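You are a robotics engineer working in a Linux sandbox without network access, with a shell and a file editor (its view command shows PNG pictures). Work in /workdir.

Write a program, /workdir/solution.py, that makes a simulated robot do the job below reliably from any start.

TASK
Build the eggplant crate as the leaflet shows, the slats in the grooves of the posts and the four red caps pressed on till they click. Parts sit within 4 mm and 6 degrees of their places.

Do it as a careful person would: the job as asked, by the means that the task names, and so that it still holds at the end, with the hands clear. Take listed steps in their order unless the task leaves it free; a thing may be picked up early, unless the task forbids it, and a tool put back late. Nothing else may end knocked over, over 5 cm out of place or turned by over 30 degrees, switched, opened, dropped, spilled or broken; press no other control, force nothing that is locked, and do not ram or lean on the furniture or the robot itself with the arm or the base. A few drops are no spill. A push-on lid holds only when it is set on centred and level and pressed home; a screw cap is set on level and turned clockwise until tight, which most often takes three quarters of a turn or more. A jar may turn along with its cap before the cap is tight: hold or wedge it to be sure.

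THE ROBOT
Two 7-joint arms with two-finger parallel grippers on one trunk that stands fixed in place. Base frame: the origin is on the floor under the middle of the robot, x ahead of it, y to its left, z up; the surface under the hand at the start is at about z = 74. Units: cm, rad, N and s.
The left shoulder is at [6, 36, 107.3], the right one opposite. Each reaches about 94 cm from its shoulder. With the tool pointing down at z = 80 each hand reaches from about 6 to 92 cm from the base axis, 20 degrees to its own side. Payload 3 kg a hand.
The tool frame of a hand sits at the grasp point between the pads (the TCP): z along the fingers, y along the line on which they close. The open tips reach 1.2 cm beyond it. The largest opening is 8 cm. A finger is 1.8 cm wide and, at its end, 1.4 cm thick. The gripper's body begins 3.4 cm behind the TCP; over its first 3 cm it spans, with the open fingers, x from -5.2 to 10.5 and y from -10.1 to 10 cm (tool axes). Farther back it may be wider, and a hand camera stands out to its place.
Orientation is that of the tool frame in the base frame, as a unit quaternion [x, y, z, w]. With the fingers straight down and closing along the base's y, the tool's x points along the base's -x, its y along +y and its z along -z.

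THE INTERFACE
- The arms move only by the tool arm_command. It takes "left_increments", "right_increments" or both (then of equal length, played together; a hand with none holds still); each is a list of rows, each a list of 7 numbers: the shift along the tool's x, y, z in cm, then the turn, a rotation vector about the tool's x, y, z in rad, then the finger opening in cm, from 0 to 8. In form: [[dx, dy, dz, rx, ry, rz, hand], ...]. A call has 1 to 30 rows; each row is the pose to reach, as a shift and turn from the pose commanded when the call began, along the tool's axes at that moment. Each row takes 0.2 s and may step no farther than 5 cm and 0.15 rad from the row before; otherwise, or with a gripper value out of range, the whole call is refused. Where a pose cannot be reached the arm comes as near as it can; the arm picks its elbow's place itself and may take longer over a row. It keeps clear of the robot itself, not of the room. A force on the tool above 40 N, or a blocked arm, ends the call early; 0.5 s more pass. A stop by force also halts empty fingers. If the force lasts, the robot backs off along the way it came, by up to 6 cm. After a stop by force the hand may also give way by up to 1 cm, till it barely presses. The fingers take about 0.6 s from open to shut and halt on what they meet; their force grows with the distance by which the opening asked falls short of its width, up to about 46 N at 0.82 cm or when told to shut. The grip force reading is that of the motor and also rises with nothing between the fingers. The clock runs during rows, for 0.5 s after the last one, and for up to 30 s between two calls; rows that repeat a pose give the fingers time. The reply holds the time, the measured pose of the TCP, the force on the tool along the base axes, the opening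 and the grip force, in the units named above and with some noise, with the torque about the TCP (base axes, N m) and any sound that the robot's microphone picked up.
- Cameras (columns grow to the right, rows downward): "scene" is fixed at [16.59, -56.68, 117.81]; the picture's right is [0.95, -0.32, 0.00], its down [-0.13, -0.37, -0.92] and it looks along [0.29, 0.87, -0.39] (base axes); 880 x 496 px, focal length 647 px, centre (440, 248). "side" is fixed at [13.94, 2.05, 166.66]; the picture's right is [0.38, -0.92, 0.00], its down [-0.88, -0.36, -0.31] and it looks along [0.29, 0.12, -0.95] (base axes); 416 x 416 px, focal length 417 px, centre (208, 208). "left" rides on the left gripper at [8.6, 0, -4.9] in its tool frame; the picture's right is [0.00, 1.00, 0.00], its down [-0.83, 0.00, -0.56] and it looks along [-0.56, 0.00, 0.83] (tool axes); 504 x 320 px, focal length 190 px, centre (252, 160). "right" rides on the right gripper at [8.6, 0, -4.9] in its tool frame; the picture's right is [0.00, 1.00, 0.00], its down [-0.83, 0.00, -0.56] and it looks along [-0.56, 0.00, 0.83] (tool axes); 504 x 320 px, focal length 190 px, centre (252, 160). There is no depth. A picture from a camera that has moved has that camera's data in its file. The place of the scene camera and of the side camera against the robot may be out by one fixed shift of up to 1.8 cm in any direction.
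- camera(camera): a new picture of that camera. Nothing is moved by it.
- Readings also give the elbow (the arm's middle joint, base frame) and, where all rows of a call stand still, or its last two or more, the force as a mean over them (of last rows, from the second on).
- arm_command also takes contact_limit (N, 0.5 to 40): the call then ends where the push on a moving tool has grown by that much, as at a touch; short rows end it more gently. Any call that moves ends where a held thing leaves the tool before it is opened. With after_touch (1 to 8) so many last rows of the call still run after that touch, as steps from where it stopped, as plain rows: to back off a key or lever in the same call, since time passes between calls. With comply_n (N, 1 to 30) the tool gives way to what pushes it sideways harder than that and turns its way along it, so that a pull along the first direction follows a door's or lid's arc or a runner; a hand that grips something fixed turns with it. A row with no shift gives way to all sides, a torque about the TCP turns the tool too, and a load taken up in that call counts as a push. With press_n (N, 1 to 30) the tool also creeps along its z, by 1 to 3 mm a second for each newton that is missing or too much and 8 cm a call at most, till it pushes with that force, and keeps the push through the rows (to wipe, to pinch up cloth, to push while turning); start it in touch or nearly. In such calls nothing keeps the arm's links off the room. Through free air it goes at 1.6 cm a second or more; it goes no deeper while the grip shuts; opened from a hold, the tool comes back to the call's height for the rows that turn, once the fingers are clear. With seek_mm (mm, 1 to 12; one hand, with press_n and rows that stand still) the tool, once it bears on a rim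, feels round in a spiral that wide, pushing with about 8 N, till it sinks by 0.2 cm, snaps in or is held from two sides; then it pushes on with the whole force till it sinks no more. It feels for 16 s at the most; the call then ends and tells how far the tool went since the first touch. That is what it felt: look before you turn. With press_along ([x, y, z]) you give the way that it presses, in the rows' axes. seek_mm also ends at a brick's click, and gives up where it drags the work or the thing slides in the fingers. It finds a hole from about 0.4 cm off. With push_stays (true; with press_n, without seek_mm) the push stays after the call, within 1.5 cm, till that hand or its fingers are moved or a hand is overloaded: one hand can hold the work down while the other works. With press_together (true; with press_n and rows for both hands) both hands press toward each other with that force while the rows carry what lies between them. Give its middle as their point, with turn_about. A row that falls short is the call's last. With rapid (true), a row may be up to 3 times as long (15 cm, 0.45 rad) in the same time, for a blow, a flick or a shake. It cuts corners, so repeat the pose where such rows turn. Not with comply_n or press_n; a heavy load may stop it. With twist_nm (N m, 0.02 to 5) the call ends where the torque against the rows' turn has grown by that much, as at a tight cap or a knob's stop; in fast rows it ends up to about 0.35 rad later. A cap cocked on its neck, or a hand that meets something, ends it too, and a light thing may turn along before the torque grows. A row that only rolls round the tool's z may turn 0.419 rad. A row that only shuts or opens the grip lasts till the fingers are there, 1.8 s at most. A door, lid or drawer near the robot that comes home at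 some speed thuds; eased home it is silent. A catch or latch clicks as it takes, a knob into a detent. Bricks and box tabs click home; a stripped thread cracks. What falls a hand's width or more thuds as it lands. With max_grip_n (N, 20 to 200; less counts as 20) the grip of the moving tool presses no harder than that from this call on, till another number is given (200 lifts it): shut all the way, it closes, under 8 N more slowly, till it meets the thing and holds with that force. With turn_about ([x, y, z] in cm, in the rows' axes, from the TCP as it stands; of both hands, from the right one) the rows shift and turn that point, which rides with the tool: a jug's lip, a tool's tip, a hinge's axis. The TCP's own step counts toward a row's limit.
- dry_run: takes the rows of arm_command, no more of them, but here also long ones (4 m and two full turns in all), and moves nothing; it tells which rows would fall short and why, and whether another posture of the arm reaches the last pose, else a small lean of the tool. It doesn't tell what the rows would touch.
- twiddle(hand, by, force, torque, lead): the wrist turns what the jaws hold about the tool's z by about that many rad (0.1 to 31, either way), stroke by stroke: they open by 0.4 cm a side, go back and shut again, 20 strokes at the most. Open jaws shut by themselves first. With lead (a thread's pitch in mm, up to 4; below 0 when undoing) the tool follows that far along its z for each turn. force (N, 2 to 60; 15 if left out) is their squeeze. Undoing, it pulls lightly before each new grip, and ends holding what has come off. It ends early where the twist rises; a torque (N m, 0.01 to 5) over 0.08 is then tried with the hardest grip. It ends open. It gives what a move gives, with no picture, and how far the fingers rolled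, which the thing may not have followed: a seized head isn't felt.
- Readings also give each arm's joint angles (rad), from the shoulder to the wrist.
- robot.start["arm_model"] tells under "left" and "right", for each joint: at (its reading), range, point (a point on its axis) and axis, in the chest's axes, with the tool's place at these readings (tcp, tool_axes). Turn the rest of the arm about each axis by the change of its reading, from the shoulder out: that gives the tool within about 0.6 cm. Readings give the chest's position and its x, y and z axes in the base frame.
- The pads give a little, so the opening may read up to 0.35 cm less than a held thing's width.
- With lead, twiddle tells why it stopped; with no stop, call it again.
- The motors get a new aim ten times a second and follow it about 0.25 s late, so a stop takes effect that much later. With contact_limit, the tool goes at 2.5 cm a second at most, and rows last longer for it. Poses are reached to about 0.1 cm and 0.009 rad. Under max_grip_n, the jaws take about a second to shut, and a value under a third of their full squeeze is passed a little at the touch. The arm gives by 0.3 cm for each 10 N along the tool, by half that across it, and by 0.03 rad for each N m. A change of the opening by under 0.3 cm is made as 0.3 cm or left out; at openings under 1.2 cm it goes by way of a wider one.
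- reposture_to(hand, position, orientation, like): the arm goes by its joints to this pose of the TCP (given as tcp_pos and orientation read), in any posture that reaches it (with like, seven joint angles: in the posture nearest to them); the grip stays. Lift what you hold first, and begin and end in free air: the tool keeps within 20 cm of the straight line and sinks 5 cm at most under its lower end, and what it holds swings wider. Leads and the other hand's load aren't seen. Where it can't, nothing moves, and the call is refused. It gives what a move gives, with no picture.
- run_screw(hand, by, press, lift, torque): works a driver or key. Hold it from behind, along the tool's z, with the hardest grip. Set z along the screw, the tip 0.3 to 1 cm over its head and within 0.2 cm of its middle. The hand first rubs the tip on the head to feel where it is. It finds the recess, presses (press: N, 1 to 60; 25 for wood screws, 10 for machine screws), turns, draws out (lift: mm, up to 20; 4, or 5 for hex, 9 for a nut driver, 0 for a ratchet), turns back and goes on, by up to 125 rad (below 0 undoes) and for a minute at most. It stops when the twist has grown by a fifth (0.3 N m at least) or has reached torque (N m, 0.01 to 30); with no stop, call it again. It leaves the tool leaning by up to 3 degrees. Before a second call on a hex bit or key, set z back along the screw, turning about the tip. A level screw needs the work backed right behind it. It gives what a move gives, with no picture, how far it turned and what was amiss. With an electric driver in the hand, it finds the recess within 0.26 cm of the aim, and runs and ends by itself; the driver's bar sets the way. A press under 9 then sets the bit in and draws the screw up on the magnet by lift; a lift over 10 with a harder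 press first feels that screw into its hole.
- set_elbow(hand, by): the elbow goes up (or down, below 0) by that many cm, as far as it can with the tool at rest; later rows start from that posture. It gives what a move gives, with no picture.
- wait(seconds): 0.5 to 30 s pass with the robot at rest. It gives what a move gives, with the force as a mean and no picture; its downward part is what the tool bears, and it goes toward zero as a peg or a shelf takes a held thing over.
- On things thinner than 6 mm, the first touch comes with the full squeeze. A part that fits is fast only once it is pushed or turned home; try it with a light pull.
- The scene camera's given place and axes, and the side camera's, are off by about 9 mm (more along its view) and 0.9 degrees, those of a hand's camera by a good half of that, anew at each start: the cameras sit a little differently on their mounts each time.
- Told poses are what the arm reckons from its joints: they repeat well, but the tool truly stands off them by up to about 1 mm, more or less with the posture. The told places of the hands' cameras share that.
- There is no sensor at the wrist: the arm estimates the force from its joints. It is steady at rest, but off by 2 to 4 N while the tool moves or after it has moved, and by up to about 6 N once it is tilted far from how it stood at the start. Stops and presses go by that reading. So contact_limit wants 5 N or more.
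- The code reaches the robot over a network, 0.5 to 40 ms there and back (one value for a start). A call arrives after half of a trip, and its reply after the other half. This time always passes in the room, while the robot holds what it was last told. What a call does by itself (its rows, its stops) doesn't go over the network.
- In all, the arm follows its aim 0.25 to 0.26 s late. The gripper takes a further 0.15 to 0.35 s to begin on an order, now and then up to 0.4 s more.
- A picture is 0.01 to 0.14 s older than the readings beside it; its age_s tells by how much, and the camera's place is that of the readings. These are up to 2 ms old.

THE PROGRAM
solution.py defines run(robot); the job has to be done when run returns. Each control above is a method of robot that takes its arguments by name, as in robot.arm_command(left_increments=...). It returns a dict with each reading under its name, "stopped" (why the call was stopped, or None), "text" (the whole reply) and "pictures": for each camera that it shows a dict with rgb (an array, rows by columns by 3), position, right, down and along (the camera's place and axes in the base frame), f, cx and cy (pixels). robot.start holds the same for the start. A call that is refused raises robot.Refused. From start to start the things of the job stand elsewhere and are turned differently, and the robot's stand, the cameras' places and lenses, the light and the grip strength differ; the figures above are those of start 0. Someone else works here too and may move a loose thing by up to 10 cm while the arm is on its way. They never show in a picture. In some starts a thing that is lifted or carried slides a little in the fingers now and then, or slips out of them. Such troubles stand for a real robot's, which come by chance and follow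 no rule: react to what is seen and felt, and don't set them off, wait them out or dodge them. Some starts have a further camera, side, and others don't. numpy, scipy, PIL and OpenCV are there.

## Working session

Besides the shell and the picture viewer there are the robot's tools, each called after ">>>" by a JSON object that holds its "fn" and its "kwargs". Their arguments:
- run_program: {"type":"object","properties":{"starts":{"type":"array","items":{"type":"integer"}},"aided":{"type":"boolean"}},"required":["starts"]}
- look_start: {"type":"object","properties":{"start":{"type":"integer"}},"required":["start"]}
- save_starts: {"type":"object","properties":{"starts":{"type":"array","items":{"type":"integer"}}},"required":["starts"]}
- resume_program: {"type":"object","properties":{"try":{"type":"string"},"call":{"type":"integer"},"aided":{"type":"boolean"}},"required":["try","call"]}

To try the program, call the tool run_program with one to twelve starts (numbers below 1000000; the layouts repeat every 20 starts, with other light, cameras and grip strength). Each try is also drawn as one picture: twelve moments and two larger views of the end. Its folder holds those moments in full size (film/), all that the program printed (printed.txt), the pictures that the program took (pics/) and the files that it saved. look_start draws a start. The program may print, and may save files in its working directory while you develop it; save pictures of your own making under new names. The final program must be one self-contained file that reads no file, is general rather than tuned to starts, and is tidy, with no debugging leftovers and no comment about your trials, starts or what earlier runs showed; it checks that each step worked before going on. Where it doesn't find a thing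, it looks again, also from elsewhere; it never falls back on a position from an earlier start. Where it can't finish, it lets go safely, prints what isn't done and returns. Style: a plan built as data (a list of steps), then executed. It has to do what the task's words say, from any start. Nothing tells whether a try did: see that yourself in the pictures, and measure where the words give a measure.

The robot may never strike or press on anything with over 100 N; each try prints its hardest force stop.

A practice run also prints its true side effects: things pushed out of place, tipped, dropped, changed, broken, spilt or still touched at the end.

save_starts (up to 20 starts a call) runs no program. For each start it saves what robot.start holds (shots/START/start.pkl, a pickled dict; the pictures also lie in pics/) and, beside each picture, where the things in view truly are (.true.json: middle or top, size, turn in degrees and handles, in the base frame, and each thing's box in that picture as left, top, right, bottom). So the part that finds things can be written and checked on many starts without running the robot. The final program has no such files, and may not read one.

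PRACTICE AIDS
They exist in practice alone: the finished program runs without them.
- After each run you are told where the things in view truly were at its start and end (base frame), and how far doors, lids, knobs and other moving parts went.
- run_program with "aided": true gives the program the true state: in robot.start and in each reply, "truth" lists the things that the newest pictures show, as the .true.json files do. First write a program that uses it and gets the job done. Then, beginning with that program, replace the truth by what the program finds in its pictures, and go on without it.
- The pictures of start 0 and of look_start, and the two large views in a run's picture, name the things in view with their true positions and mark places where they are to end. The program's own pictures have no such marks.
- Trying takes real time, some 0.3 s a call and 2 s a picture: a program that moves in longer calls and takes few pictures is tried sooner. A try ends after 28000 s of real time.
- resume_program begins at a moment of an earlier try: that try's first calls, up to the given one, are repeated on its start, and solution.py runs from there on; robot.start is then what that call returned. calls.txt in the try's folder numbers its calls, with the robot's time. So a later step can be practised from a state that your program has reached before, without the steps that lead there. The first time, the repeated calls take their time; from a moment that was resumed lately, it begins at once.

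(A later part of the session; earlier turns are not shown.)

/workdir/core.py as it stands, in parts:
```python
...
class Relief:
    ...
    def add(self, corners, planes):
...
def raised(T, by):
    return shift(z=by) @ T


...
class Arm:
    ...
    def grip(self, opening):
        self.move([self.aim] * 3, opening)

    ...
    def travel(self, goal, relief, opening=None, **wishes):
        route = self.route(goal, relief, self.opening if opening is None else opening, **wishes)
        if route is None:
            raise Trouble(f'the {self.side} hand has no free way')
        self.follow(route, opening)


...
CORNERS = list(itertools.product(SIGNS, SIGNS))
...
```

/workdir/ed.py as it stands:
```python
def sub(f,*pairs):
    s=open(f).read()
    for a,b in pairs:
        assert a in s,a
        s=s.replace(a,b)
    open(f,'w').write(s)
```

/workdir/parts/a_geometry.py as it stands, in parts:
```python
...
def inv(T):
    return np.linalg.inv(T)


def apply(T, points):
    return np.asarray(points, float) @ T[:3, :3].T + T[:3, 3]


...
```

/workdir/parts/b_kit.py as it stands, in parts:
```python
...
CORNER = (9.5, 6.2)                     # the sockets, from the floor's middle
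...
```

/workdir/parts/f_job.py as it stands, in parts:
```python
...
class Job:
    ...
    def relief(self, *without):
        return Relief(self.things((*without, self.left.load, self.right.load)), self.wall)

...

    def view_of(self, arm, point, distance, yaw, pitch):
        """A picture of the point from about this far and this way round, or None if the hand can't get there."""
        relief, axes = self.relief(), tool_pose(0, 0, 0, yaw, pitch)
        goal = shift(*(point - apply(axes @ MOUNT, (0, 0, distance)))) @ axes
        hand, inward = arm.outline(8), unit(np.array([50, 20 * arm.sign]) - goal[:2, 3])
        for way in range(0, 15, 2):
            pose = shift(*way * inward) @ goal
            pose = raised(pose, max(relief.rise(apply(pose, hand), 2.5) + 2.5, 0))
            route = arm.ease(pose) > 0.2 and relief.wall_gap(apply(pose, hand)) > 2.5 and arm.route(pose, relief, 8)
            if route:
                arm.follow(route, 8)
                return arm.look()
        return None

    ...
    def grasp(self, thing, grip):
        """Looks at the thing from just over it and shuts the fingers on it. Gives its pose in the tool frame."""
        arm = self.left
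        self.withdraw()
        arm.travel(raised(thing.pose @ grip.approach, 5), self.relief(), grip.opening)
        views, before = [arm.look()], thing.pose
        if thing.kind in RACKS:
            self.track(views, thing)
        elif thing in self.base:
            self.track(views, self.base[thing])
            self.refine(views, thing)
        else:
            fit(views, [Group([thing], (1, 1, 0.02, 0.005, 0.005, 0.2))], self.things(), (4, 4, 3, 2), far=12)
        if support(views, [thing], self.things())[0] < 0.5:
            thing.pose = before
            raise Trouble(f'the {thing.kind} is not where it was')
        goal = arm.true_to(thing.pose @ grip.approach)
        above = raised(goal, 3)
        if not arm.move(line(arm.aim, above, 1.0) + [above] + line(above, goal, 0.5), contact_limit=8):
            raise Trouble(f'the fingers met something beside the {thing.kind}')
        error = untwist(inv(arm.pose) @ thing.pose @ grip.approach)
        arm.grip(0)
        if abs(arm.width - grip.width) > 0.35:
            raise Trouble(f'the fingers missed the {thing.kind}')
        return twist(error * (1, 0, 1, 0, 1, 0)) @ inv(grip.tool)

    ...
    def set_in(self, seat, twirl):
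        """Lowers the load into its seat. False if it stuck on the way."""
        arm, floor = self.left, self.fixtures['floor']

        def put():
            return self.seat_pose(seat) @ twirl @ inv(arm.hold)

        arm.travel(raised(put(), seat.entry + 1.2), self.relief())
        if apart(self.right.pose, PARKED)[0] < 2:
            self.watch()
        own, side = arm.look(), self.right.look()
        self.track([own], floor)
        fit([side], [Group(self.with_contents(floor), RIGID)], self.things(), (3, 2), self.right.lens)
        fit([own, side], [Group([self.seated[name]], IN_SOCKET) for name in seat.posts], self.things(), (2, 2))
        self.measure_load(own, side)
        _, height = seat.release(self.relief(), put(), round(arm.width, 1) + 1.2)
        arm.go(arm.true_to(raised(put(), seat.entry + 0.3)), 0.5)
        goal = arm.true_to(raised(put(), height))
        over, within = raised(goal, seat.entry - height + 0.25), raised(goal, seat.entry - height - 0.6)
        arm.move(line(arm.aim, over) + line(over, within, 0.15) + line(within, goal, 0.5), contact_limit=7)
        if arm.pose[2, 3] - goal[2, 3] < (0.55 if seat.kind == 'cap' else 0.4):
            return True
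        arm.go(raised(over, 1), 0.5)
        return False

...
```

```bash
cd /workdir; cat parts/c_vision.py; cat hooks.py build.py
```

```text
# ------------------------------------------------------------------ seeing

PADS = Thing('pads', shift(z=1000), pad_shape())


class Lens:
    """How a camera truly sits against its told place."""

    def __init__(self):
        self.error = np.eye(4)


class View:
    """A picture from a hand's camera."""

    def __init__(self, picture, lens, opening, other_hand=None):
        self.lens, self.slack = lens, np.eye(4)
        self.rgb = np.asarray(picture['rgb'], np.float32)
        self.soft = cv2.GaussianBlur(self.rgb, (0, 0), 0.7)
        self.focal, self.centre = picture['f'], np.array([picture['cx'], picture['cy']]) - 0.5
        self.limit = np.array(self.rgb.shape[1::-1]) - (4, 12)
        axes = Rotation.from_matrix(np.array([picture['right'], picture['down'], picture['along']], float).T).as_matrix()
        self.told = frame(axes, picture['position'])
        self.tool = self.told @ inv(MOUNT)
        self.fingers = Thing('fingers', self.tool, finger_shape(round(opening, 1)))
        self.hands = [self.fingers, other_hand] if other_hand else [self.fingers]

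    @property
    def pose(self):
        return self.told @ self.lens.error @ self.slack

    def of_pads(self):
        """The same picture as a view of PADS alone."""
        view = copy.copy(self)
        view.told, view.slack, view.hands = PADS.pose @ MOUNT, np.eye(4), []
        return view

    def project(self, points):
        q = apply(inv(self.pose), points)
        return self.centre + self.focal * q[..., :2] / np.maximum(q[..., 2:], 1e-3)

    def shows(self, pixels):
        return (pixels > 3).all(-1) & (pixels < self.limit).all(-1)

    def on_level(self, pixels, z):
        """Where the rays through these pixels meet the level plane at z."""
        flat = (np.asarray(pixels, float) - self.centre) / self.focal
        rays = np.concatenate([flat, np.ones_like(flat[..., :1])], -1) @ self.pose[:3, :3].T
        return self.pose[:3, 3] + rays * (z - self.pose[2, 3]) / np.minimum(rays[..., 2:], -1e-3)

    def mask(self, thing):
        """1 where the thing is in the picture."""
        mask = np.zeros(self.rgb.shape[:2], np.float32)
        for piece in thing.shape.pieces:
            corners = self.project(apply(thing.pose, piece)).clip(-4000, 4000).round().astype(np.int32)
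            cv2.fillConvexPoly(mask, cv2.convexHull(corners), 1)
        return mask

    def covered(self, points, scenery):
        """Which of the points lie behind the hands or behind things of the scenery."""
        hidden = np.zeros(len(points), bool)
        for thing in [*self.hands, *scenery]:
            back = inv(thing.pose)
            grown = 0.12 if thing in self.hands else -0.002
            hidden |= thing.shape.hides(apply(back, self.pose[:3, 3]), apply(back, points), grown)
        return hidden


def sample(image, pixels):
    grid = pixels.reshape(-1, pixels.shape[-2], 2).astype(np.float32)
    found = cv2.remap(image, grid, None, cv2.INTER_CUBIC, borderMode=cv2.BORDER_REPLICATE)
    return found.reshape(pixels.shape[:-1] + image.shape[2:])


class Edges:
    """The edges of a thing that a view should show, and the nearest edges that it does show."""

    def __init__(self, view, thing, scenery):
        self.view, self.thing, shape = view, thing, thing.shape
        to_camera = inv(view.pose) @ thing.pose
        to_eye = inv(to_camera)[:3, 3] - shape.points
        facing_a, facing_b = (to_eye * shape.face_a).sum(1), (to_eye * shape.face_b).sum(1)
        world, q = apply(thing.pose, shape.points), apply(to_camera, shape.points)
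        pixels = view.project(world)
        index = np.flatnonzero((np.maximum(facing_a, facing_b) > 0) & (q[:, 2] > 1.5) & view.shows(pixels) & (world[:, 2] > TABLE - 1))
        index = index[~view.covered(world[index], {*scenery, thing})]
        q, tangent = q[index], shape.tangents[index] @ to_camera[:3, :3].T
        along = view.focal * (tangent[:, :2] - q[:, :2] / q[:, 2:] * tangent[:, 2:]) / q[:, 2:]
        self.index, self.pixels, self.scale = index, pixels[index], np.linalg.norm(along, axis=1)
        self.normals = unit(along)[:, ::-1] * (-1, 1)
        self.outline = (facing_a * facing_b)[index] < 0
        self.length = shape.step[index] * self.scale
        self.offset = self.weight = self.strength = np.zeros(len(index))

    def slopes(self, reach):
        """Steps of half a pixel across the edges, and how steeply the colour changes at the inner ones."""
        across = np.arange(-reach - 1.5, reach + 1.51, 0.5)
        line = self.pixels[:, None] + across[:, None] * self.normals[:, None]
        along = (self.normals[:, ::-1] * (1, -1))[:, None]
        profile = sum(sample(self.view.soft, line + k * along) for k in (-1, 0, 1)) / 3
        return across, np.linalg.norm(profile[:, 2:] - profile[:, :-2], axis=2)

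    def search(self, reach):
        """Looks across each edge, up to reach pixels far, for the likeliest step in colour."""
        if len(self.index) == 0:
            return self
        across, slope = self.slopes(reach)
        peak = (slope[:, 1:-1] >= slope[:, :-2]) & (slope[:, 1:-1] > slope[:, 2:])
        merit = np.where(peak, np.minimum(slope[:, 1:-1], 25) * np.exp(-0.5 * (across[2:-2] / (0.6 * reach)) ** 2), 0)
        rows, best = np.arange(len(merit)), merit.argmax(1) + 1
        before, top, after = slope[rows, best - 1], slope[rows, best], slope[rows, best + 1]
        self.offset = across[best + 1] + 0.5 * np.clip(0.5 * (before - after) / np.minimum(before - 2 * top + after, -1e-6), -0.5, 0.5)
        self.strength = np.where(merit.max(1) > 0, top, 0)
        self.weight = np.minimum(self.length / 3, 1) * np.clip((self.strength - 3) / 10, 0, 1) * self.distinct()
        return self

    def distinct(self):
        """Less than 1 where an edge runs too near another one, or its own end, to be placed well."""
        shape, factor = self.thing.shape, np.ones(len(self.index))
        i, j = cKDTree(self.pixels).query_pairs(4.0, output_type='ndarray').T
        edge, gap = shape.edge[self.index], abs(((self.pixels[i] - self.pixels[j]) * self.normals[i]).sum(1))
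        crowded = (edge[i] != edge[j]) & (abs((self.normals[i] * self.normals[j]).sum(1)) > 0.9) & (gap > 0.3) & (gap < 2.5)
        factor[np.r_[i[crowded], j[crowded]]] = 0.15
        return np.where(shape.from_end[self.index] * self.scale < 1.5, 0.3, 1) * factor


def sweep(all_edges, far):
    """Shifts the edges together in the picture, by up to far pixels, to where they meet the most steps in colour."""
    all_edges = [edges for edges in all_edges if len(edges.index)]
    shifts = np.mgrid[-far:far + 1, -far:far + 1].reshape(2, -1).T
    merit = np.zeros(len(shifts))
    for edges in all_edges:
        slope = gaussian_filter1d(np.minimum(edges.slopes(int(1.5 * far))[1], 15), 2, axis=1)
        columns = np.round(2 * edges.normals @ shifts.T).astype(int) + slope.shape[1] // 2
        merit += edges.length @ np.take_along_axis(slope, columns, 1)
    best = shifts[(merit * (1 - 0.05 * (shifts ** 2).sum(1) / far ** 2)).argmax()]
    for edges in all_edges:
        edges.pixels = edges.pixels + best


def support(views, things, scenery, creases=False):
    """The share of the things' outline that the views bear out, and its length in pixels."""
    met = whole = 0.0
    for view, thing in itertools.product(views, things):
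        edges = Edges(view, thing, scenery).search(2)
        length = edges.length * (edges.outline | creases)
        met += (length * np.clip((edges.strength - 2) / 4, 0, 1) * np.clip(1.6 - abs(edges.offset), 0, 1)).sum()
        whole += length.sum()
    return met / max(whole, 1e-6), whole


class Group:
    """Things that are fitted as one rigid body. play: its likely shift (cm) and turn (rad) about the pivot."""

    def __init__(self, things, play, pivot=None):
        self.things, self.play = list(things), play
        self.pivot = self.origin = self.things[0].pose if pivot is None else pivot

    def move_to(self, pivot):
        change, self.pivot = pivot @ inv(self.pivot), pivot
        for thing in self.things:
            thing.pose = change @ thing.pose


STANDING = (2, 2, 0.02, 0.001, 0.001, 0.3)
LENS_PLAY = (0.5, 0.5, 0.5, 0.015, 0.015, 0.015)
ARM_PLAY = (0.04, 0.04, 0.04, 0.0007, 0.0007, 0.0007)
RIGID = (1e-6,) * 6


def fit(views, groups, scenery, reaches=(4, 3, 2, 2), lens=None, far=0):
    """Moves the groups, and the lens if one is given, till their edges lie on those in the views, at first up to far pixels off."""
    count = len(groups)
    slack_play = ARM_PLAY if len(views) > 1 else RIGID
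    stiffness = np.concatenate([g.play for g in groups] + [LENS_PLAY if lens else RIGID] + [slack_play] * len(views)) ** -2.0
    scenery = {*scenery, *(thing for group in groups for thing in group.things)}
    for round_, reach in enumerate(reaches):
        seen = []
        for (k, view), (i, group) in itertools.product(enumerate(views), enumerate(groups)):
            all_edges = [Edges(view, thing, scenery) for thing in group.things]
            if far and round_ < 2:
                sweep(all_edges, far)
            seen += [(k, i, edges.search(reach)) for edges in all_edges]
        for again in range(4):
            now = [inv(g.origin) @ g.pivot for g in groups] + [lens.error if lens else np.eye(4)] + [v.slack for v in views]
            normal, pull = np.diag(stiffness), -stiffness * np.concatenate([untwist(T) for T in now])
            for k, i, edges in seen:
                if len(edges.index) < 3:
                    continue
                view, n = edges.view, edges.normals
                p = apply(inv(groups[i].pivot) @ edges.thing.pose, edges.thing.shape.points[edges.index])
                to_camera = inv(view.pose) @ groups[i].pivot
                q = apply(to_camera, p)
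                miss = ((edges.pixels - view.centre - view.focal * q[:, :2] / q[:, 2:]) * n).sum(1) + edges.offset
                by_point = view.focal / q[:, 2:] * np.c_[n, -(n * q[:, :2]).sum(1) / q[:, 2]]
                by_shift, by_camera = by_point @ to_camera[:3, :3], -np.c_[by_point, np.cross(q, by_point)]
                slopes = np.c_[by_shift, np.cross(p, by_shift), by_camera, by_camera]
                weight = edges.weight / (1 + ((miss if again else edges.offset) / (0.2 * reach)) ** 2) ** 2
                columns = (6 * np.array([[i], [count], [count + 1 + k]]) + np.arange(6)).ravel()
                normal[np.ix_(columns, columns)] += slopes.T @ (slopes * weight[:, None])
                pull[columns] += slopes.T @ (weight * miss)
            steps = np.linalg.solve(normal, pull).reshape(-1, 6)
            for group, step in zip(groups, steps):
                group.move_to(group.pivot @ twist(step))
            if lens:
                lens.error = lens.error @ twist(steps[count])
            for view, step in zip(views, steps[count + 1:]):
                view.slack = view.slack @ twist(step)


def ramp(value, low, high):
    return np.clip((value - low) / (high - low), 0, 1)


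def colours(view):
    """Per pixel, from 0 to 1, how much it looks like each of the materials."""
    light = np.log(view.soft + 10)
    bright, warm, green = light.mean(2), light[..., 0] - light[..., 2], light[..., 1] - light[..., ::2].mean(2)
    table = ramp(warm, -0.05, -0.15) * ramp(green, 0.35, 0.25)
    bright = bright - np.median(bright[table > 0.5] if (table > 0.5).any() else bright)
    red = ramp(warm, 0.45, 0.6) * ramp(green, -0.08, -0.18)
    wood = ramp(warm, 0.05, 0.25) * ramp(green, 0.45, 0.3) * (1 - red)
    return {'table': table, 'red': red, 'wood': wood, 'pale': wood * ramp(bright, -0.8, 0.3), 'dark': wood * ramp(bright, 0.2, -0.2),
            'green': ramp(green, 0.3, 0.45) * ramp(warm, -0.35, -0.2), 'paper': ramp(bright, 0.1, 0.3) * ramp(abs(warm), 0.3, 0.2)}


def ring(x0, x1, y0, y1, width=1.2):
    return [(x0 - width, x0, y0, y1), (x1, x1 + width, y0, y1), (x0, x1, y0 - width, y0), (x0, x1, y1, y1 + width)]


def strips(length, places, width=0.7):
    return [(-length / 2, length / 2, y - width / 2, y + width / 2) for y in places]


def slat_rack_look(length, slots):
    top, between = RACK_BED + SLAT_HEIGHT - 0.4, [y + d for y in slots for d in (-1.0, 1.0)]
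    beyond = [(a * (length / 2 + 0.4), a * (length / 2 + 1.6), y - 0.35, y + 0.35) for a in SIGNS for y in slots]
    return [('pale', top, 1.5, strips(length, slots)), ('pale', top, -1.0, strips(length, between)), ('pale', top, -0.5, beyond)]


# How the things look from above: (material, height, weight, rectangles x0, x1, y0, y1).
LOOKS = {
    'floor': [('pale', DECK, 1.6, [(-10.9, 10.9, -7.6, 7.6)]), ('pale', DECK, -0.8, ring(-10.9, 10.9, -7.6, 7.6)),
              ('pale', DECK, -0.8, strips(16, (-2.6, 2.6), 0.5) +
               [(a * 9.0, a * 10.0, b * 5.7, b * 6.7) for a in SIGNS for b in SIGNS])],
    'long rack': slat_rack_look(LONG, rack_slots(4)),
    'short rack': slat_rack_look(SHORT, rack_slots(5)[:4]) + [('green', 7.5, 0.5, strips(SHORT, rack_slots(5)[4:]))],
    'post rack': [('dark', 0.5, 1, [(-8, 2.25, -10.7, 10.7)]), ('wood', 0.5, -1, ring(-8, 2.25, -10.7, 10.7)),
                  ('wood', 11.0, 0.5, strips(2.4, (8.1, 2.7, -2.7, -8.1), 2.4))],
    'leaflet': [('paper', 0.6, 1, [(0, 1.0, -20.9, 20.9)]), ('table', 0.6, 0.7, [(-1.2, -0.2, -20.9, 20.9)]),
                ('paper', 0.6, -0.3, [(0, 1.0, 21.2, 23), (0, 1.0, -23, -21.2)])],
}


class Overhead:
    """Views redrawn as seen from straight above, for searching the whole table."""
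    CELL = 0.25

    def __init__(self, views, area=(15, 100, -30, 75)):
        self.views, self.colours, self.maps = views, [colours(view) for view in views], {}
        self.grid = np.dstack(np.meshgrid(np.arange(*area[:2], self.CELL), np.arange(*area[2:], self.CELL)))

    def map(self, material, height):
        if (material, height) not in self.maps:
            points, total, count = np.dstack([self.grid, np.full(self.grid.shape[:2], TABLE + height)]), 0, 1e-6
            for view, colour in zip(self.views, self.colours):
                pixels = view.project(points)
                seen = view.shows(pixels) * (sample(view.mask(view.fingers), pixels) < 0.5)
                total, count = total + seen * sample(colour[material], pixels), count + seen
            self.maps[material, height] = (total / count).astype(np.float32)
        return self.maps[material, height]

    def wall(self, beyond):
        """The table's left edge, where the wall stands, as a line (normal x, normal y, distance) past y = beyond."""
        table, y, best = self.map('table', 0), self.grid[:, 0, 1], (0.0, np.array([0, 1.0, self.grid[-1, 0, 1]]))
        fall = np.maximum(np.roll(table, 2, axis=0) - np.roll(table, -2, axis=0), 0)[:, abs(self.grid[0, :, 0] - 60) < 22]
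        for slope in np.arange(-0.2, 0.2, 0.005):
            shear = np.float32([[1, 0, 0], [-slope, 1, slope * fall.shape[1] / 2]])
            merit = cv2.warpAffine(fall, shear, fall.shape[::-1]).mean(1) * (y > beyond) * (y < y[-4])
            if merit.max() > best[0]:
                near = merit * (abs(y - y[merit.argmax()]) < 0.8)
                best = merit.max(), np.array([-slope, 1, near @ y / near.sum() - slope * 60]) / np.hypot(slope, 1)
        return best[1]

    def search(self, look, allowed=True, count=3):
        """The likeliest places of a standing thing with this look, as (merit, pose)."""
        half = int(max(np.hypot(r[i], r[j]) for *_, rectangles in look for r in rectangles for i in (0, 1) for j in (2, 3)) / self.CELL) + 2
        kernels = {}
        for material, height, weight, rectangles in look:
            layer = np.zeros((2 * half + 1, 2 * half + 1), np.float32)
            for rectangle in rectangles:
                x0, x1, y0, y1 = np.round(np.array(rectangle) / self.CELL).astype(int) + half
                layer[min(y0, y1):max(y0, y1) + 1, min(x0, x1):max(x0, x1) + 1] = 1
            kernels[material, height] = kernels.get((material, height), 0) + weight * layer / layer.sum()
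        best, best_yaw = np.full(self.grid.shape[:2], -1.0), np.zeros(self.grid.shape[:2])
        for yaw in range(0, 360, 3):
            turning = cv2.getRotationMatrix2D((half, half), -yaw, 1)
            merit = sum(cv2.filter2D(self.map(*key), -1, cv2.warpAffine(kernel, turning, kernel.shape), borderType=cv2.BORDER_CONSTANT)
                        for key, kernel in kernels.items())
            best_yaw, best = np.where(merit > best, yaw, best_yaw), np.maximum(merit, best)
        best, found = np.where(allowed, best, -1), []
        for _ in range(count):
            cell = np.unravel_index(best.argmax(), best.shape)
            found.append((best[cell], upright(*self.grid[cell], TABLE, best_yaw[cell])))
            best[np.linalg.norm(self.grid - self.grid[cell], axis=2) < 2.5] = -1
        return found
# ---- development hooks
import pickle, time, traceback, io, zlib
LOG=open('log.txt','w')
def say(*a):
    print(*a,file=LOG,flush=True)
def P(T): 
    a=Rotation.from_matrix(T[:3,:3]).as_euler('ZYX',degrees=True)
    return '(%.2f %.2f %.2f|%.1f %.1f %.1f)'%(*T[:3,3],*a)
def D(T):
    d=untwist(T);return '[%.2f %.2f %.2f|%.1f %.1f %.1f]'%(*d[:3],*np.degrees(d[3:]))
class Recorder:
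    def __init__(s,robot): s.robot=robot;s.start=robot.start;s.tape=[];s.Refused=getattr(robot,'Refused',Exception)
    def __getattr__(s,name):
        def call(**kw):
            r=getattr(s.robot,name)(**kw);s.tape.append((name,kw,r));return r
        return call
REC=[None]
_move=Arm.move
def move(self,poses,opening=None,**kw):
    ok=_move(self,poses,opening,**kw);r=self.reply;s=self.side
    extra=[l for l in r['text'].split('\n') if not l.startswith(('left_','right_','chest','clock','left joints','right joints','hardest','stops so','truth'))]
    say('  #%d %s'%(len(REC[0].tape),s[0]),P(frame(self.pose[:3,:3]@DOWN,self.pose[:3,3])),'err',np.round(self.pose[:3,3]-poses[-1][:3,3],2).tolist(),'w',self.width,'F',r.get(s+'_mean force',r[s+'_ft_force']),'ey %.0f'%r[s+'_elbow'][1],kw or '',' | '.join(extra)[:400])
    return ok
Arm.move=move
_fit=fit
def fit(views,groups,scenery,reaches=(4,3,2,2),lens=None,far=0):
    _fit(views,groups,scenery,reaches,lens,far)
    if QUIET[0]: return
    for g in groups:
        say('     fit #%d'%len(REC[0].tape),g.things[0].kind,len(g.things),'v%d'%len(views),P(g.things[0].pose),'d',D(inv(g.origin)@g.pivot),'sup %.2f %.0f'%support(views,g.things,scenery),'lens '+D(lens.error) if lens else '')
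QUIET=[False]
_best=Job.best_of
def best_of(self,views,thing,poses,*a,**k):
    QUIET[0]=True;r=_best(self,views,thing,poses,*a,**k);QUIET[0]=False
    say('     best',thing[0].kind,P(thing[0].pose),'d',D(inv(poses[0])@thing[0].pose),'%.2f'%r);return r
Job.best_of=best_of
_choose=Job.choose
def choose(self,parts,seat):
    t=time.time();r=_choose(self,parts,seat)
    if r[1] is None: say('   choose: none');return r
    g=r[2];say('   choose %.1f'%r[0],r[1].kind,P(r[1].pose),'grip',P(frame(g.tool[:3,:3]@DOWN,g.tool[:3,3])),'open',g.opening,'%.1fs'%(time.time()-t));return r
Job.choose=choose
def wrap_step(name):
    f=getattr(Job,name)
    def g(self,*a,**k):
        say('==',name,*[getattr(x,'name',getattr(x,'kind','')) for x in a],'#%d'%len(REC[0].tape),'t %.0f'%(time.time()-T0));JOB[0]=self
        n=[i for i,s in enumerate(PLAN0) if s[0]==name and s==(name,*a)]
        if n and n[0] not in STEP: STEP.append(n[0]);dump_state(self,('/tmp/' if type(REC[0].robot).__name__=='Fake' else '')+'state_%02d_call%d.pkl'%(n[0],len(REC[0].tape)+CALL0))
        try: return f(self,*a,**k)
        except Trouble as e: say('!! Trouble in',name,e);raise
    setattr(Job,name,g)
STEP=[];CALL0=0;RESUME=None
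class PK(pickle.Pickler):
    def persistent_id(s,o):
        if isinstance(o,type) and o.__name__ in ('Thing','Arm','Lens','Chain','Job','Seat','Group'): return ('c',o.__name__)
        if isinstance(o,Shape): return ('s',[k for k in SHAPES if SHAPES[k] is o][0])
        if isinstance(o,Recorder): return ('r',0)
        if isinstance(o,View): return ('n',0)
class UP_(pickle.Unpickler):
    def persistent_load(s,p): return globals()[p[1]] if p[0]=='c' else SHAPES[p[1]] if p[0]=='s' else REC[0] if p[0]=='r' else None
def dump_state(job,name):
    with open(name,'wb') as f: PK(f).dump(job)
def load_state(name):
    with open(name,'rb') as f: return UP_(f).load()
NAMES={'floor':'crate floor','post':'corner post','cap':'corner cap'}
_look=Arm.look
def look(self):
    v=_look(self);r=REC[0].tape[-1][2];j=JOB[0];tr=r.get('truth') if isinstance(r,dict) else None
    if j:
        T=j.things();SNAPS[len(REC[0].tape)]=dict(side=self.side,lens=self.lens.error.copy(),width=self.width,hold=j.left.hold.copy(),load=T.index(j.left.load) if j.left.load else None,other=(self.other.pose,self.other.width),things=[(t.kind,t.pose.copy()) for t in T],wall=j.wall)
    if tr and j and any(t.kind=='cap' for t in j.parts):
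        out=[]
        for t in (tr['things'] if isinstance(tr,dict) else tr):
            c=[x for x in j.things() if NAMES.get(x.kind,x.kind)==t['name']]
            if not c: continue
            x=min(c,key=lambda x:np.linalg.norm(x.middle-t['centre']));d=np.array(t['centre'])-x.middle
            if x is j.left.load and self is j.left: out.append('LOAD d%s tilt %s/%.1f'%(np.round(d@v.tool[:3,:3],2).tolist(),t['tilt'],lean_of(x.pose)))
            elif np.linalg.norm(d)>0.45 and x not in (j.left.load,j.right.load) and all(np.linalg.norm(np.subtract(t['centre'],o))>0.5 for o in TOLD): TOLD.append(t['centre']);out.append('OFF %s %s d%s tilt %s'%(t['name'],t['centre'],d.round(1).tolist(),t['tilt']))
        if out: say('     truth #%d'%len(REC[0].tape),'; '.join(out))
    return v
Arm.look=look
SNAPS={};TOLD=[];PLAN0=list(PLAN);NEW={};JOB=[None];T0=time.time()
for n in {s[0] for s in PLAN}|{'take_stock','shift_rack','shift_divider','slide'}: wrap_step(n)
_run=run
def run(robot):
    REC[0]=rec=Recorder(robot)
    if RESUME:
        import base64
        job=UP_(io.BytesIO(zlib.decompress(base64.b64decode(RESUME[1])))).load();del PLAN[:RESUME[0]]
        Job.__init__=lambda self,robot: self.__dict__.update({**NEW,**job.__dict__})
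    try: _run(rec)
    except Exception as e:
        say(traceback.format_exc());print('FAILED',repr(e)[:200])
    finally:
        if type(robot).__name__!='Fake':
            def lean(r): return {**r,'pictures':{c:{k:v for k,v in p.items() if k!='rgb'} for c,p in r['pictures'].items()}} if isinstance(r,dict) and r.get('pictures') else r
            with open('tape.pkl','wb') as f: pickle.dump((lean(robot.start),[(n,k,lean(r)) for n,k,r in rec.tape]),f)
            with open('snaps.pkl','wb') as f: pickle.dump(SNAPS,f)
        print('time %.0f'%(time.time()-T0))
import sys,glob
src=''.join(open(f).read() for f in sorted(glob.glob('parts/[a-y]_*.py')))
open('core.py','w').write(src)
for extra in sys.argv[1:]:
    if extra.endswith('.pkl'):
        import zlib,base64,re
        k,c=map(int,re.findall(r'state_(\d+)_call(\d+)',extra)[0])
        src+='\nRESUME=(%d,%r);CALL0=%d\n'%(k,base64.b64encode(zlib.compress(open(extra,'rb').read())),c)
    else: src+='\n\n'+open(extra).read()
open('solution.py','w').write(src)
```

```bash
cd /workdir; cat dev.py smoke.py sm.py lg.py ed.py
```

```text
from core import *
import pickle,glob,time
def overlay(view, things, zoom=3, crop=None, scenery=None):
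    im = cv2.resize(view.rgb, None, fx=zoom, fy=zoom, interpolation=cv2.INTER_CUBIC).clip(0, 255).astype(np.uint8)
    for t in things:
        e=Edges(view,t,scenery or things)
        for p, oo in zip(e.pixels, e.outline):
            u = ((p + 0.5) * zoom - 0.5) * 16
            cv2.circle(im, (int(u[0]), int(u[1])), 10, (255, 0, 255) if oo else (0, 255, 255), -1, cv2.LINE_AA, 4)
    if crop is not None:
        x0,y0,x1,y1=[int(c*zoom) for c in crop]; im=im[max(y0,0):y1,max(x0,0):x1]
    return im
def save(im,name='v/a.png'): cv2.imwrite(name, np.clip(im,0,255).astype(np.uint8)[..., ::-1])
def tile(ims,cols):
    h=max(i.shape[0] for i in ims);w=max(i.shape[1] for i in ims)
    ims=[np.pad(i,((0,h-i.shape[0]),(0,w-i.shape[1]),(0,0))) for i in ims]
    ims+=[ims[0]*0]*(-len(ims)%cols)
    return np.vstack([np.hstack(ims[k:k+cols]) for k in range(0,len(ims),cols)])
def edge_report(views,things,scenery,minn=15,key=None):
    acc={}
    for v in views:
      for t in things:
        m=Edges(v,t,scenery).search(3)
        if len(m.index)<3: continue
        M=inv(v.pose)@t.pose;p=t.shape.points[m.index];q=apply(M,p);n=m.normals
        b=(v.focal/q[:,2:]*np.c_[n,-(n*q[:,:2]).sum(1)/q[:,2]])@M[:3,:3]
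        for e in np.unique(t.shape.edge[m.index]):
            s=t.shape.edge[m.index]==e
            A=acc.setdefault((t.kind,e),[t.shape,[],[],[]]);A[1].append(b[s]);A[2].append(m.offset[s]);A[3].append(m.weight[s])
    for (kind,e),(sh,b,r,w) in acc.items():
        b,r,w=np.vstack(b),np.concatenate(r),np.concatenate(w)
        if w.sum()<minn: continue
        x=np.zeros(3)
        for c in (2,1,0.6,0.6,0.6):
            ww=w/(1+((r-b@x)/c)**2)**2
            H=b.T@(b*ww[:,None]);x=np.linalg.solve(H+np.eye(3)*30,b.T@(ww*r))
        sd=np.sqrt(np.diag(np.linalg.inv(H+np.eye(3)*30)))
        P=sh.points[sh.edge==e];mid=P.mean(0);ax=np.argmax(abs(sh.tangents[sh.edge==e][0]))
        if key and not key(mid,ax,x): continue
        print(kind,' '.join('%s=%.2f%+.2f%s'%('xyz'[a],mid[a],x[a],'?' if sd[a]>0.03 else '') if a!=ax else '(%.1f)'%mid[a] for a in range(3)),'n',int(w.sum()))

import json
from PIL import Image
import os
class Run:
    def __init__(s,d):
        s.d=d=(glob.glob('runs/'+d)+glob.glob('runs/'+d+'*'))[0];s.start,s.tape=pickle.load(open(d+'/tape.pkl','rb'))
        s.snaps=pickle.load(open(d+'/snaps.pkl','rb')) if os.path.exists(d+'/snaps.pkl') else {}
        files=sorted((f for f in glob.glob(d+'/pics/*.png') if not os.path.basename(f).startswith('000_')),key=lambda f:int(os.path.basename(f).split('_')[0]))
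        s.calls=[k+1 for k,t in enumerate(s.tape) if t[0]=='camera'];s.files=dict(zip(s.calls,files[-len(s.calls):]))
    def view(s,k,lens=None):
        n=s.snaps.get(k,{});side=s.tape[k-1][1]['camera']
        p=dict(s.tape[k-1][2]['pictures'][side]);p['rgb']=np.array(Image.open(s.files[k]).convert('RGB'))
        if lens is None: lens=Lens();lens.error=n.get('lens',np.eye(4))
        v=View(p,lens,n.get('width',8),Thing('hand',n['other'][0],hand_shape(round(n['other'][1],1))) if 'other' in n else None);v.truth=s.tape[k-1][2].get('truth');v.things=[Thing(*t) for t in n.get('things',[])]
        v.load=v.things[n['load']] if n.get('load') is not None else None;v.hold=n.get('hold');v.k=k
        return v
def P(T):
    return '(%.2f %.2f %.2f|%.1f %.1f %.1f)'%(*T[:3,3],*Rotation.from_matrix(T[:3,:3]).as_euler('ZYX',degrees=True))
def D(T):
    d=untwist(T);return '[%.2f %.2f %.2f|%.1f %.1f %.1f]'%(*d[:3],*np.degrees(d[3:]))
class _Rob:
    def __init__(s,start): s.start=start
def state(run,step):
    import core
    f=glob.glob('runs/%s/state_%02d_*'%(run,step))[0]
    class U(pickle.Unpickler):
        def persistent_load(s,p): return getattr(core,p[1]) if p[0]=='c' else SHAPES[p[1]] if p[0]=='s' else None
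    return U(open(f,'rb')).load()
from replay import *
m,j=replay(sys.argv[1],int(sys.argv[2]),'solution.py')
"""sm.py RUN [starts,..|all] [n lines] [width]: notable log lines"""
import sys,glob,re
run=sys.argv[1];st=sys.argv[2] if len(sys.argv)>2 else 'all';n=int(sys.argv[3]) if len(sys.argv)>3 else 10;w=int(sys.argv[4]) if len(sys.argv)>4 else 170
ds=sorted(glob.glob('runs/%s_*'%run),key=lambda d:int(re.findall(r'\d+',d)[-1]))
def short(l):
    l=re.sub(r' err \[[^]]*\]','',l.strip()).replace(', ',',')
    l=re.sub(r'; the commanded pose.*','',l);l=re.sub(r"\{'contact_limit': (\d+)\} stopped in row \d+ \(\w+ hand\): the force on the tool changed.*",r'CL\1',l)
    return l.replace('stopped in row','row').replace("'",'').replace('Trouble in ','')[:w]
for d in ds:
    if st!='all' and re.findall(r'start(\d+)',d)[0] not in st.split(','): continue
    L=open(d+'/log.txt').read().split('Traceback')[0].splitlines();s=p=None;out=[]
    for l in L:
        if l.startswith('=='): s=l
        elif re.search(r'!!|OFF|stopped|thud|out of reach|NOTE',l) and not re.search(r"contact_limit': 7\} stopped",l):
            if s!=p: out.append(short(s));p=s
            out.append('  '+short(l))
    print('##',d,'last:',short(s));print('\n'.join(out[:n]))
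"""lg.py RUN START from to [width] [pattern]: log lines between two call numbers"""
import sys,glob,re
d=glob.glob('runs/%s_start%s'%tuple(sys.argv[1:3]))+glob.glob('runs/%s_start%s_*'%tuple(sys.argv[1:3]));a,b=map(int,sys.argv[3:5]);w=int(sys.argv[5]) if len(sys.argv)>5 else 170
k=0;c=0
for l in open(d[0]+'/log.txt').read().split('Traceback')[0].splitlines():
    m=re.search(r'#(\d+)',l);k=int(m.group(1)) if m else k
    if a<=k<=b and c<70 and (len(sys.argv)<7 or re.search(sys.argv[6],l)):
        l=re.sub(r' err \[[^]]*\]','',l.strip()).replace(', ',',');l=re.sub(r'; the commanded pose.*','',l)
        l=re.sub(r"\{'contact_limit': (\d+)\} stopped in row \d+ \(\w+ hand\): the force on the tool changed.*",r'STOP\1',l);l=re.sub(r"\{'contact_limit': (\d+)\}",r'',l)
        print(l.replace("'",'')[:w]);c+=1
def sub(f,*pairs):
    s=open(f).read()
    for a,b in pairs:
        assert a in s,a
        s=s.replace(a,b)
    open(f,'w').write(s)
```

```bash
cd /workdir; for d in runs/01[1-4]_*; do n=$(grep -n "left the tool" $d/log.txt 2>/dev/null | head -1 | cut -d: -f1); if [ -n "$n" ]; then echo "## $d"; sed -n "1,${n}p" $d/log.txt | grep -E "^==|  #[0-9]+ l" | tail -4 | sed -E 's/ err \[[^]]*\]//' | cut -c1-190; fi; done 2>&1 | head -60; cat replay.py | head -40
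```

```text
import glob,pickle,sys,os,types,numpy as np
from PIL import Image
class End(Exception): pass
class Fake:
    offline=True
    def __init__(s,d,stop=None):
        s.start,s.tape=pickle.load(open(d+'/tape.pkl','rb'));s.k=0;s.stop=stop or len(s.tape);s.d=d;s.files=sorted(f for f in glob.glob(d+'/pics/*.png') if not os.path.basename(f).startswith('000_'));s.files.sort(key=lambda f:int(os.path.basename(f).split('_')[0]));s.fill(s.start,0)
    def fill(s,r,k):
        for c,p in (r.get('pictures') or {}).items(): p['rgb']=np.array(Image.open(s.files.pop(0) if k else '%s/pics/000_%s.png'%(s.d,c)).convert('RGB'))
    class Refused(Exception): pass
    def __getattr__(s,name):
        def call(**kw):
            if s.k>=s.stop: raise End('end of tape')
            n,k,r=s.tape[s.k]
            if n!=name: raise End('diverged at %d: %s vs %s'%(s.k,n,name))
            s.k+=1;s.fill(r,s.k);return r
        return call
def replay(d,stop=None,src=None):
    m=types.ModuleType('sol');sys.modules['sol']=m
    exec(compile(open(src or d+'/solution.py').read(),'sol','exec'),m.__dict__)
    m.VIEWS={};f=Fake(d,stop);look=m.Arm.look
    def l(self):
        v=look(self);m.VIEWS[f.k]=v;j=m.JOB[0];v.state=[(t,t.pose.copy()) for t in j.things()];return v
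    m.Arm.look=l;m.run(f);m.tape=f.tape
    return m,m.JOB[0]
```

```bash
cd /workdir; for d in runs/01[1-4]_*; do n=$(grep -n "slipped" $d/log.txt 2>/dev/null | head -1 | cut -d: -f1); if [ -n "$n" ]; then echo "## $d"; sed -n "1,${n}p" $d/log.txt | grep -E "^==|  #[0-9]+ l" | tail -4 | sed -E 's/ err \[[^]]*\]//' | cut -c1-150; python - "$d" <<'E'
import sys,pickle
s,t=pickle.load(open(sys.argv[1]+'/tape.pkl','rb'))
for k,(n,kw,r) in enumerate(t):
    if 'left the tool' in r.get('text',''):
        print('   call',k+1,len(kw['left_increments']),'rows',r['stopped'][:90],r['left_tcp_pos'],'t',r['clock'],'prev',[(x[2].get('clock'),x[2].get('left_tcp_pos')) for x in t[k-2:k]])
E
fi; done 2>&1 | head -60
```

```text
## runs/012_start9
  #35 l [52.22, 17.32, 89.94, -89.6, 5.11, -0.06] w 3.99 F [-1.1, 0.02, 0.99] ey 33  
  #37 l [52.33, 17.34, 84.35, -89.6, 5.11, -0.06] w 3.99 F [-0.87, 0.06, 2.95] ey 33 {'contact_limit': 8} 
  #38 l [52.33, 17.34, 84.35, -89.11, 5.11, -0.04] w 2.4 F [-0.68, -0.05, 3.38] ey 33  
  #39 l [52.31, 17.39, 86.87, -89.11, 5.11, -0.04] w 2.4 F [-0.62, -0.91, 0.35] ey 33  
   call 40 15 rows stopped in row 13 (left hand): the held thing left the tool; the commanded pose is now the [77.01, 33.47, 88.18] t 98.7 prev [(93.7, [52.33, 17.34, 84.35]), (95.6, [52.31, 17.39, 86.87])]
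## runs/014_start1
  #213 l [44.04, -11.8, 83.33, -184.18, 20.06, 0.08] w 1.9 F [0.16, -0.78, -1.21] ey 24  
  #215 l [43.98, -11.66, 78.34, -184.28, 19.92, -0.52] w 1.9 F [-0.01, -0.79, 0.76] ey 22 {'contact_limit': 8} 
  #216 l [43.98, -11.66, 78.34, -184.02, 19.93, -0.36] w 0.7 F [0.15, -1.03, 0.9] ey 22  
  #217 l [44.02, -11.63, 80.88, -184.04, 19.93, -0.48] w 0.7 F [-0.15, -0.77, -0.78] ey 23  
   call 218 20 rows stopped in row 4 (left hand): the held thing left the tool; the commanded pose is now the  [44.04, -11.59, 90.56] t 504.3 prev [(501.1, [43.98, -11.66, 78.34]), (503.1, [44.02, -11.63, 80.88])]
## runs/014_start11
  #31 l [54.39, 21.59, 89.3, -88.13, 4.94, -0.0] w 4.0 F [0.36, -1.15, -0.75] ey 32  
  #33 l [54.48, 21.68, 84.33, -88.62, 4.78, -0.02] w 4.0 F [-0.41, -1.02, -0.02] ey 32 {'contact_limit': 8} 
  #34 l [54.48, 21.69, 84.33, -88.62, 4.78, -0.02] w 2.41 F [-0.47, -0.96, 0.08] ey 32  
  #35 l [54.48, 21.71, 86.85, -88.62, 4.78, -0.02] w 2.29 F [-0.32, -0.29, -1.27] ey 32  
   call 36 22 rows stopped in row 3 (left hand): the held thing left the tool; the commanded pose is now the  [54.42, 21.71, 95.08] t 87.0 prev [(83.9, [54.48, 21.69, 84.33]), (85.8, [54.48, 21.71, 86.85])]
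## runs/014_start12
  #209 l [50.75, -9.64, 83.25, -155.05, -24.66, 5.04] w 2.2 F [-1.38, 2.22, 0.07] ey 34  
  #211 l [50.84, -9.68, 78.32, -155.23, -25.08, 5.35] w 2.2 F [-0.75, 0.65, 1.81] ey 33 {'contact_limit': 8} 
  #212 l [50.84, -9.68, 78.33, -155.23, -25.08, 5.35] w 0.7 F [-0.78, 0.52, 1.94] ey 33  
  #213 l [50.87, -9.7, 80.79, -155.23, -25.08, 5.35] w 0.7 F [-1.06, 2.28, -0.07] ey 33  
   call 214 14 rows stopped in row 4 (left hand): the held thing left the tool; the commanded pose is now the  [50.76, -9.72, 90.55] t 458.0 prev [(455.1, [50.84, -9.68, 78.33]), (457.0, [50.87, -9.7, 80.79])]
## runs/014_start5
  #230 l [52.44, -2.16, 83.36, -178.87, 24.96, -0.22] w 1.9 F [-0.87, -0.94, -1.36] ey 24  
  #232 l [52.42, -2.15, 78.38, -178.87, 24.96, -0.22] w 1.9 F [-0.41, -0.71, -1.4] ey 22 {'contact_limit': 8} 
  #233 l [52.42, -2.15, 78.39, -178.87, 24.96, -0.22] w 0.7 F [-0.34, -0.66, -1.18] ey 22  
  #234 l [52.4, -2.1, 80.87, -178.87, 24.96, -0.22] w 0.7 F [0.32, -0.55, -0.41] ey 23  
   call 235 20 rows stopped in row 20 (left hand): the held thing left the tool; the commanded pose is now the [54.19, 19.87, 90.59] t 512.5 prev [(505.6, [52.42, -2.15, 78.39]), (507.6, [52.4, -2.1, 80.87])]
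```

```bash
cd /workdir; python - <<'E'
from ed import sub
sub('parts/f_job.py',
("""    def view_of(self, arm,""","""    def ways_round(self, start, goal):
        \"\"\"Two short ways (lists of x, y) from pose to pose that lead round the crate rather than over it.\"\"\"
        floor, ways = self.fixtures['floor'].pose, []
        corners = [apply(floor, (a * 15, b * 12, 0)) for a, b in CORNERS]
        for stops in itertools.chain(*(itertools.permutations(corners, count) for count in range(3))):
            ends = apply(inv(floor), [start[:3, 3], *stops, goal[:3, 3]])[:, :2]
            tolls = [1 + 2 * (abs(np.linspace(a, b, 30))[:, None] < np.add(CORNER, [[-1], [2]])).all(2).sum(1).mean() for a, b in zip(ends, ends[1:])]
            ways.append((np.linalg.norm(np.diff(ends, axis=0), axis=1) @ tolls, [stop[:2] for stop in stops]))
        return [stops for _, stops in sorted(ways, key=lambda way: way[0])[:2]]

    def view_of(self, arm,"""),
("arm.travel(raised(thing.pose @ grip.approach, 5), self.relief(), grip.opening)","arm.travel(raised(thing.pose @ grip.approach, 5), self.relief(), grip.opening, onward=5)"),
("""        arm.travel(raised(put(), seat.entry + 1.2), self.relief())
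""","""        ways = self.ways_round(arm.aim, put()) if seat.posts else ()
        arm.travel(raised(put(), seat.entry + 1.2), self.relief(), ways=ways, onward=seat.entry + 1.2 - seat.may_fall)
"""))
E
python build.py hooks.py; timeout 500 python smoke.py runs/014_start2 80 2>&1 | tail -5; tail -30 log.txt | cut -c1-160
```

```text
FAILED End('diverged at 10: arm_command vs camera')
time 8
== survey #0 t 0
  #1 r (35.93 -44.02 105.99|49.8 -19.9 0.2) err [-6.07, -2.02, -0.01] w 8.01 F [-1.52, -0.12, -0.38] ey -49  
  #2 l (43.98 17.98 110.03|-0.1 20.0 0.1) err [-0.02, -0.02, 0.03] w 8.01 F [-1.46, 0.52, -0.86] ey 33  
  #4 l (60.01 18.01 109.95|-0.2 15.1 -0.0) err [0.01, 0.01, -0.05] w 8.01 F [-0.2, -0.48, 0.64] ey 33  
  #6 l (51.96 21.99 87.27|-0.2 0.2 -0.2) err [-0.02, -0.01, -0.02] w 8.01 F [-0.64, 0.98, -1.26] ey 34  
  #8 l (56.50 24.02 87.66|69.9 25.1 -0.1) err [-0.0, -0.04, 0.02] w 8.01 F [-0.51, 1.9, -0.67] ey 36  
  #10 l (55.83 25.45 87.35|-63.4 4.1 0.0) err [0.08, -0.32, 0.06] w 8.01 F [-1.2, 0.5, -0.3] ey 36  
Traceback (most recent call last):
  File "sol", line 1499, in run
  File "sol", line 1401, in run
  File "sol", line 1457, in g
  File "sol", line 1095, in survey
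  File "sol", line 1062, in views_of
  File "sol", line 1058, in view_of
  File "/workdir/replay.py", line 23, in l
    v=look(self);m.VIEWS[f.k]=v;j=m.JOB[0];v.state=[(t,t.pose.copy()) for t in j.things()];return v
  File "sol", line 1476, in look
  File "sol", line 771, in look
  File "sol", line 1423, in call
  File "/workdir/replay.py", line 15, in call
    if n!=name: raise End('diverged at %d: %s vs %s'%(s.k,n,name))
                ^^^^^^^^^^^^^^^^^^^^^^^^^^^^^^^^^^^^^^^^^^^^^^^^^^
replay.End: diverged at 10: arm_command vs camera
```

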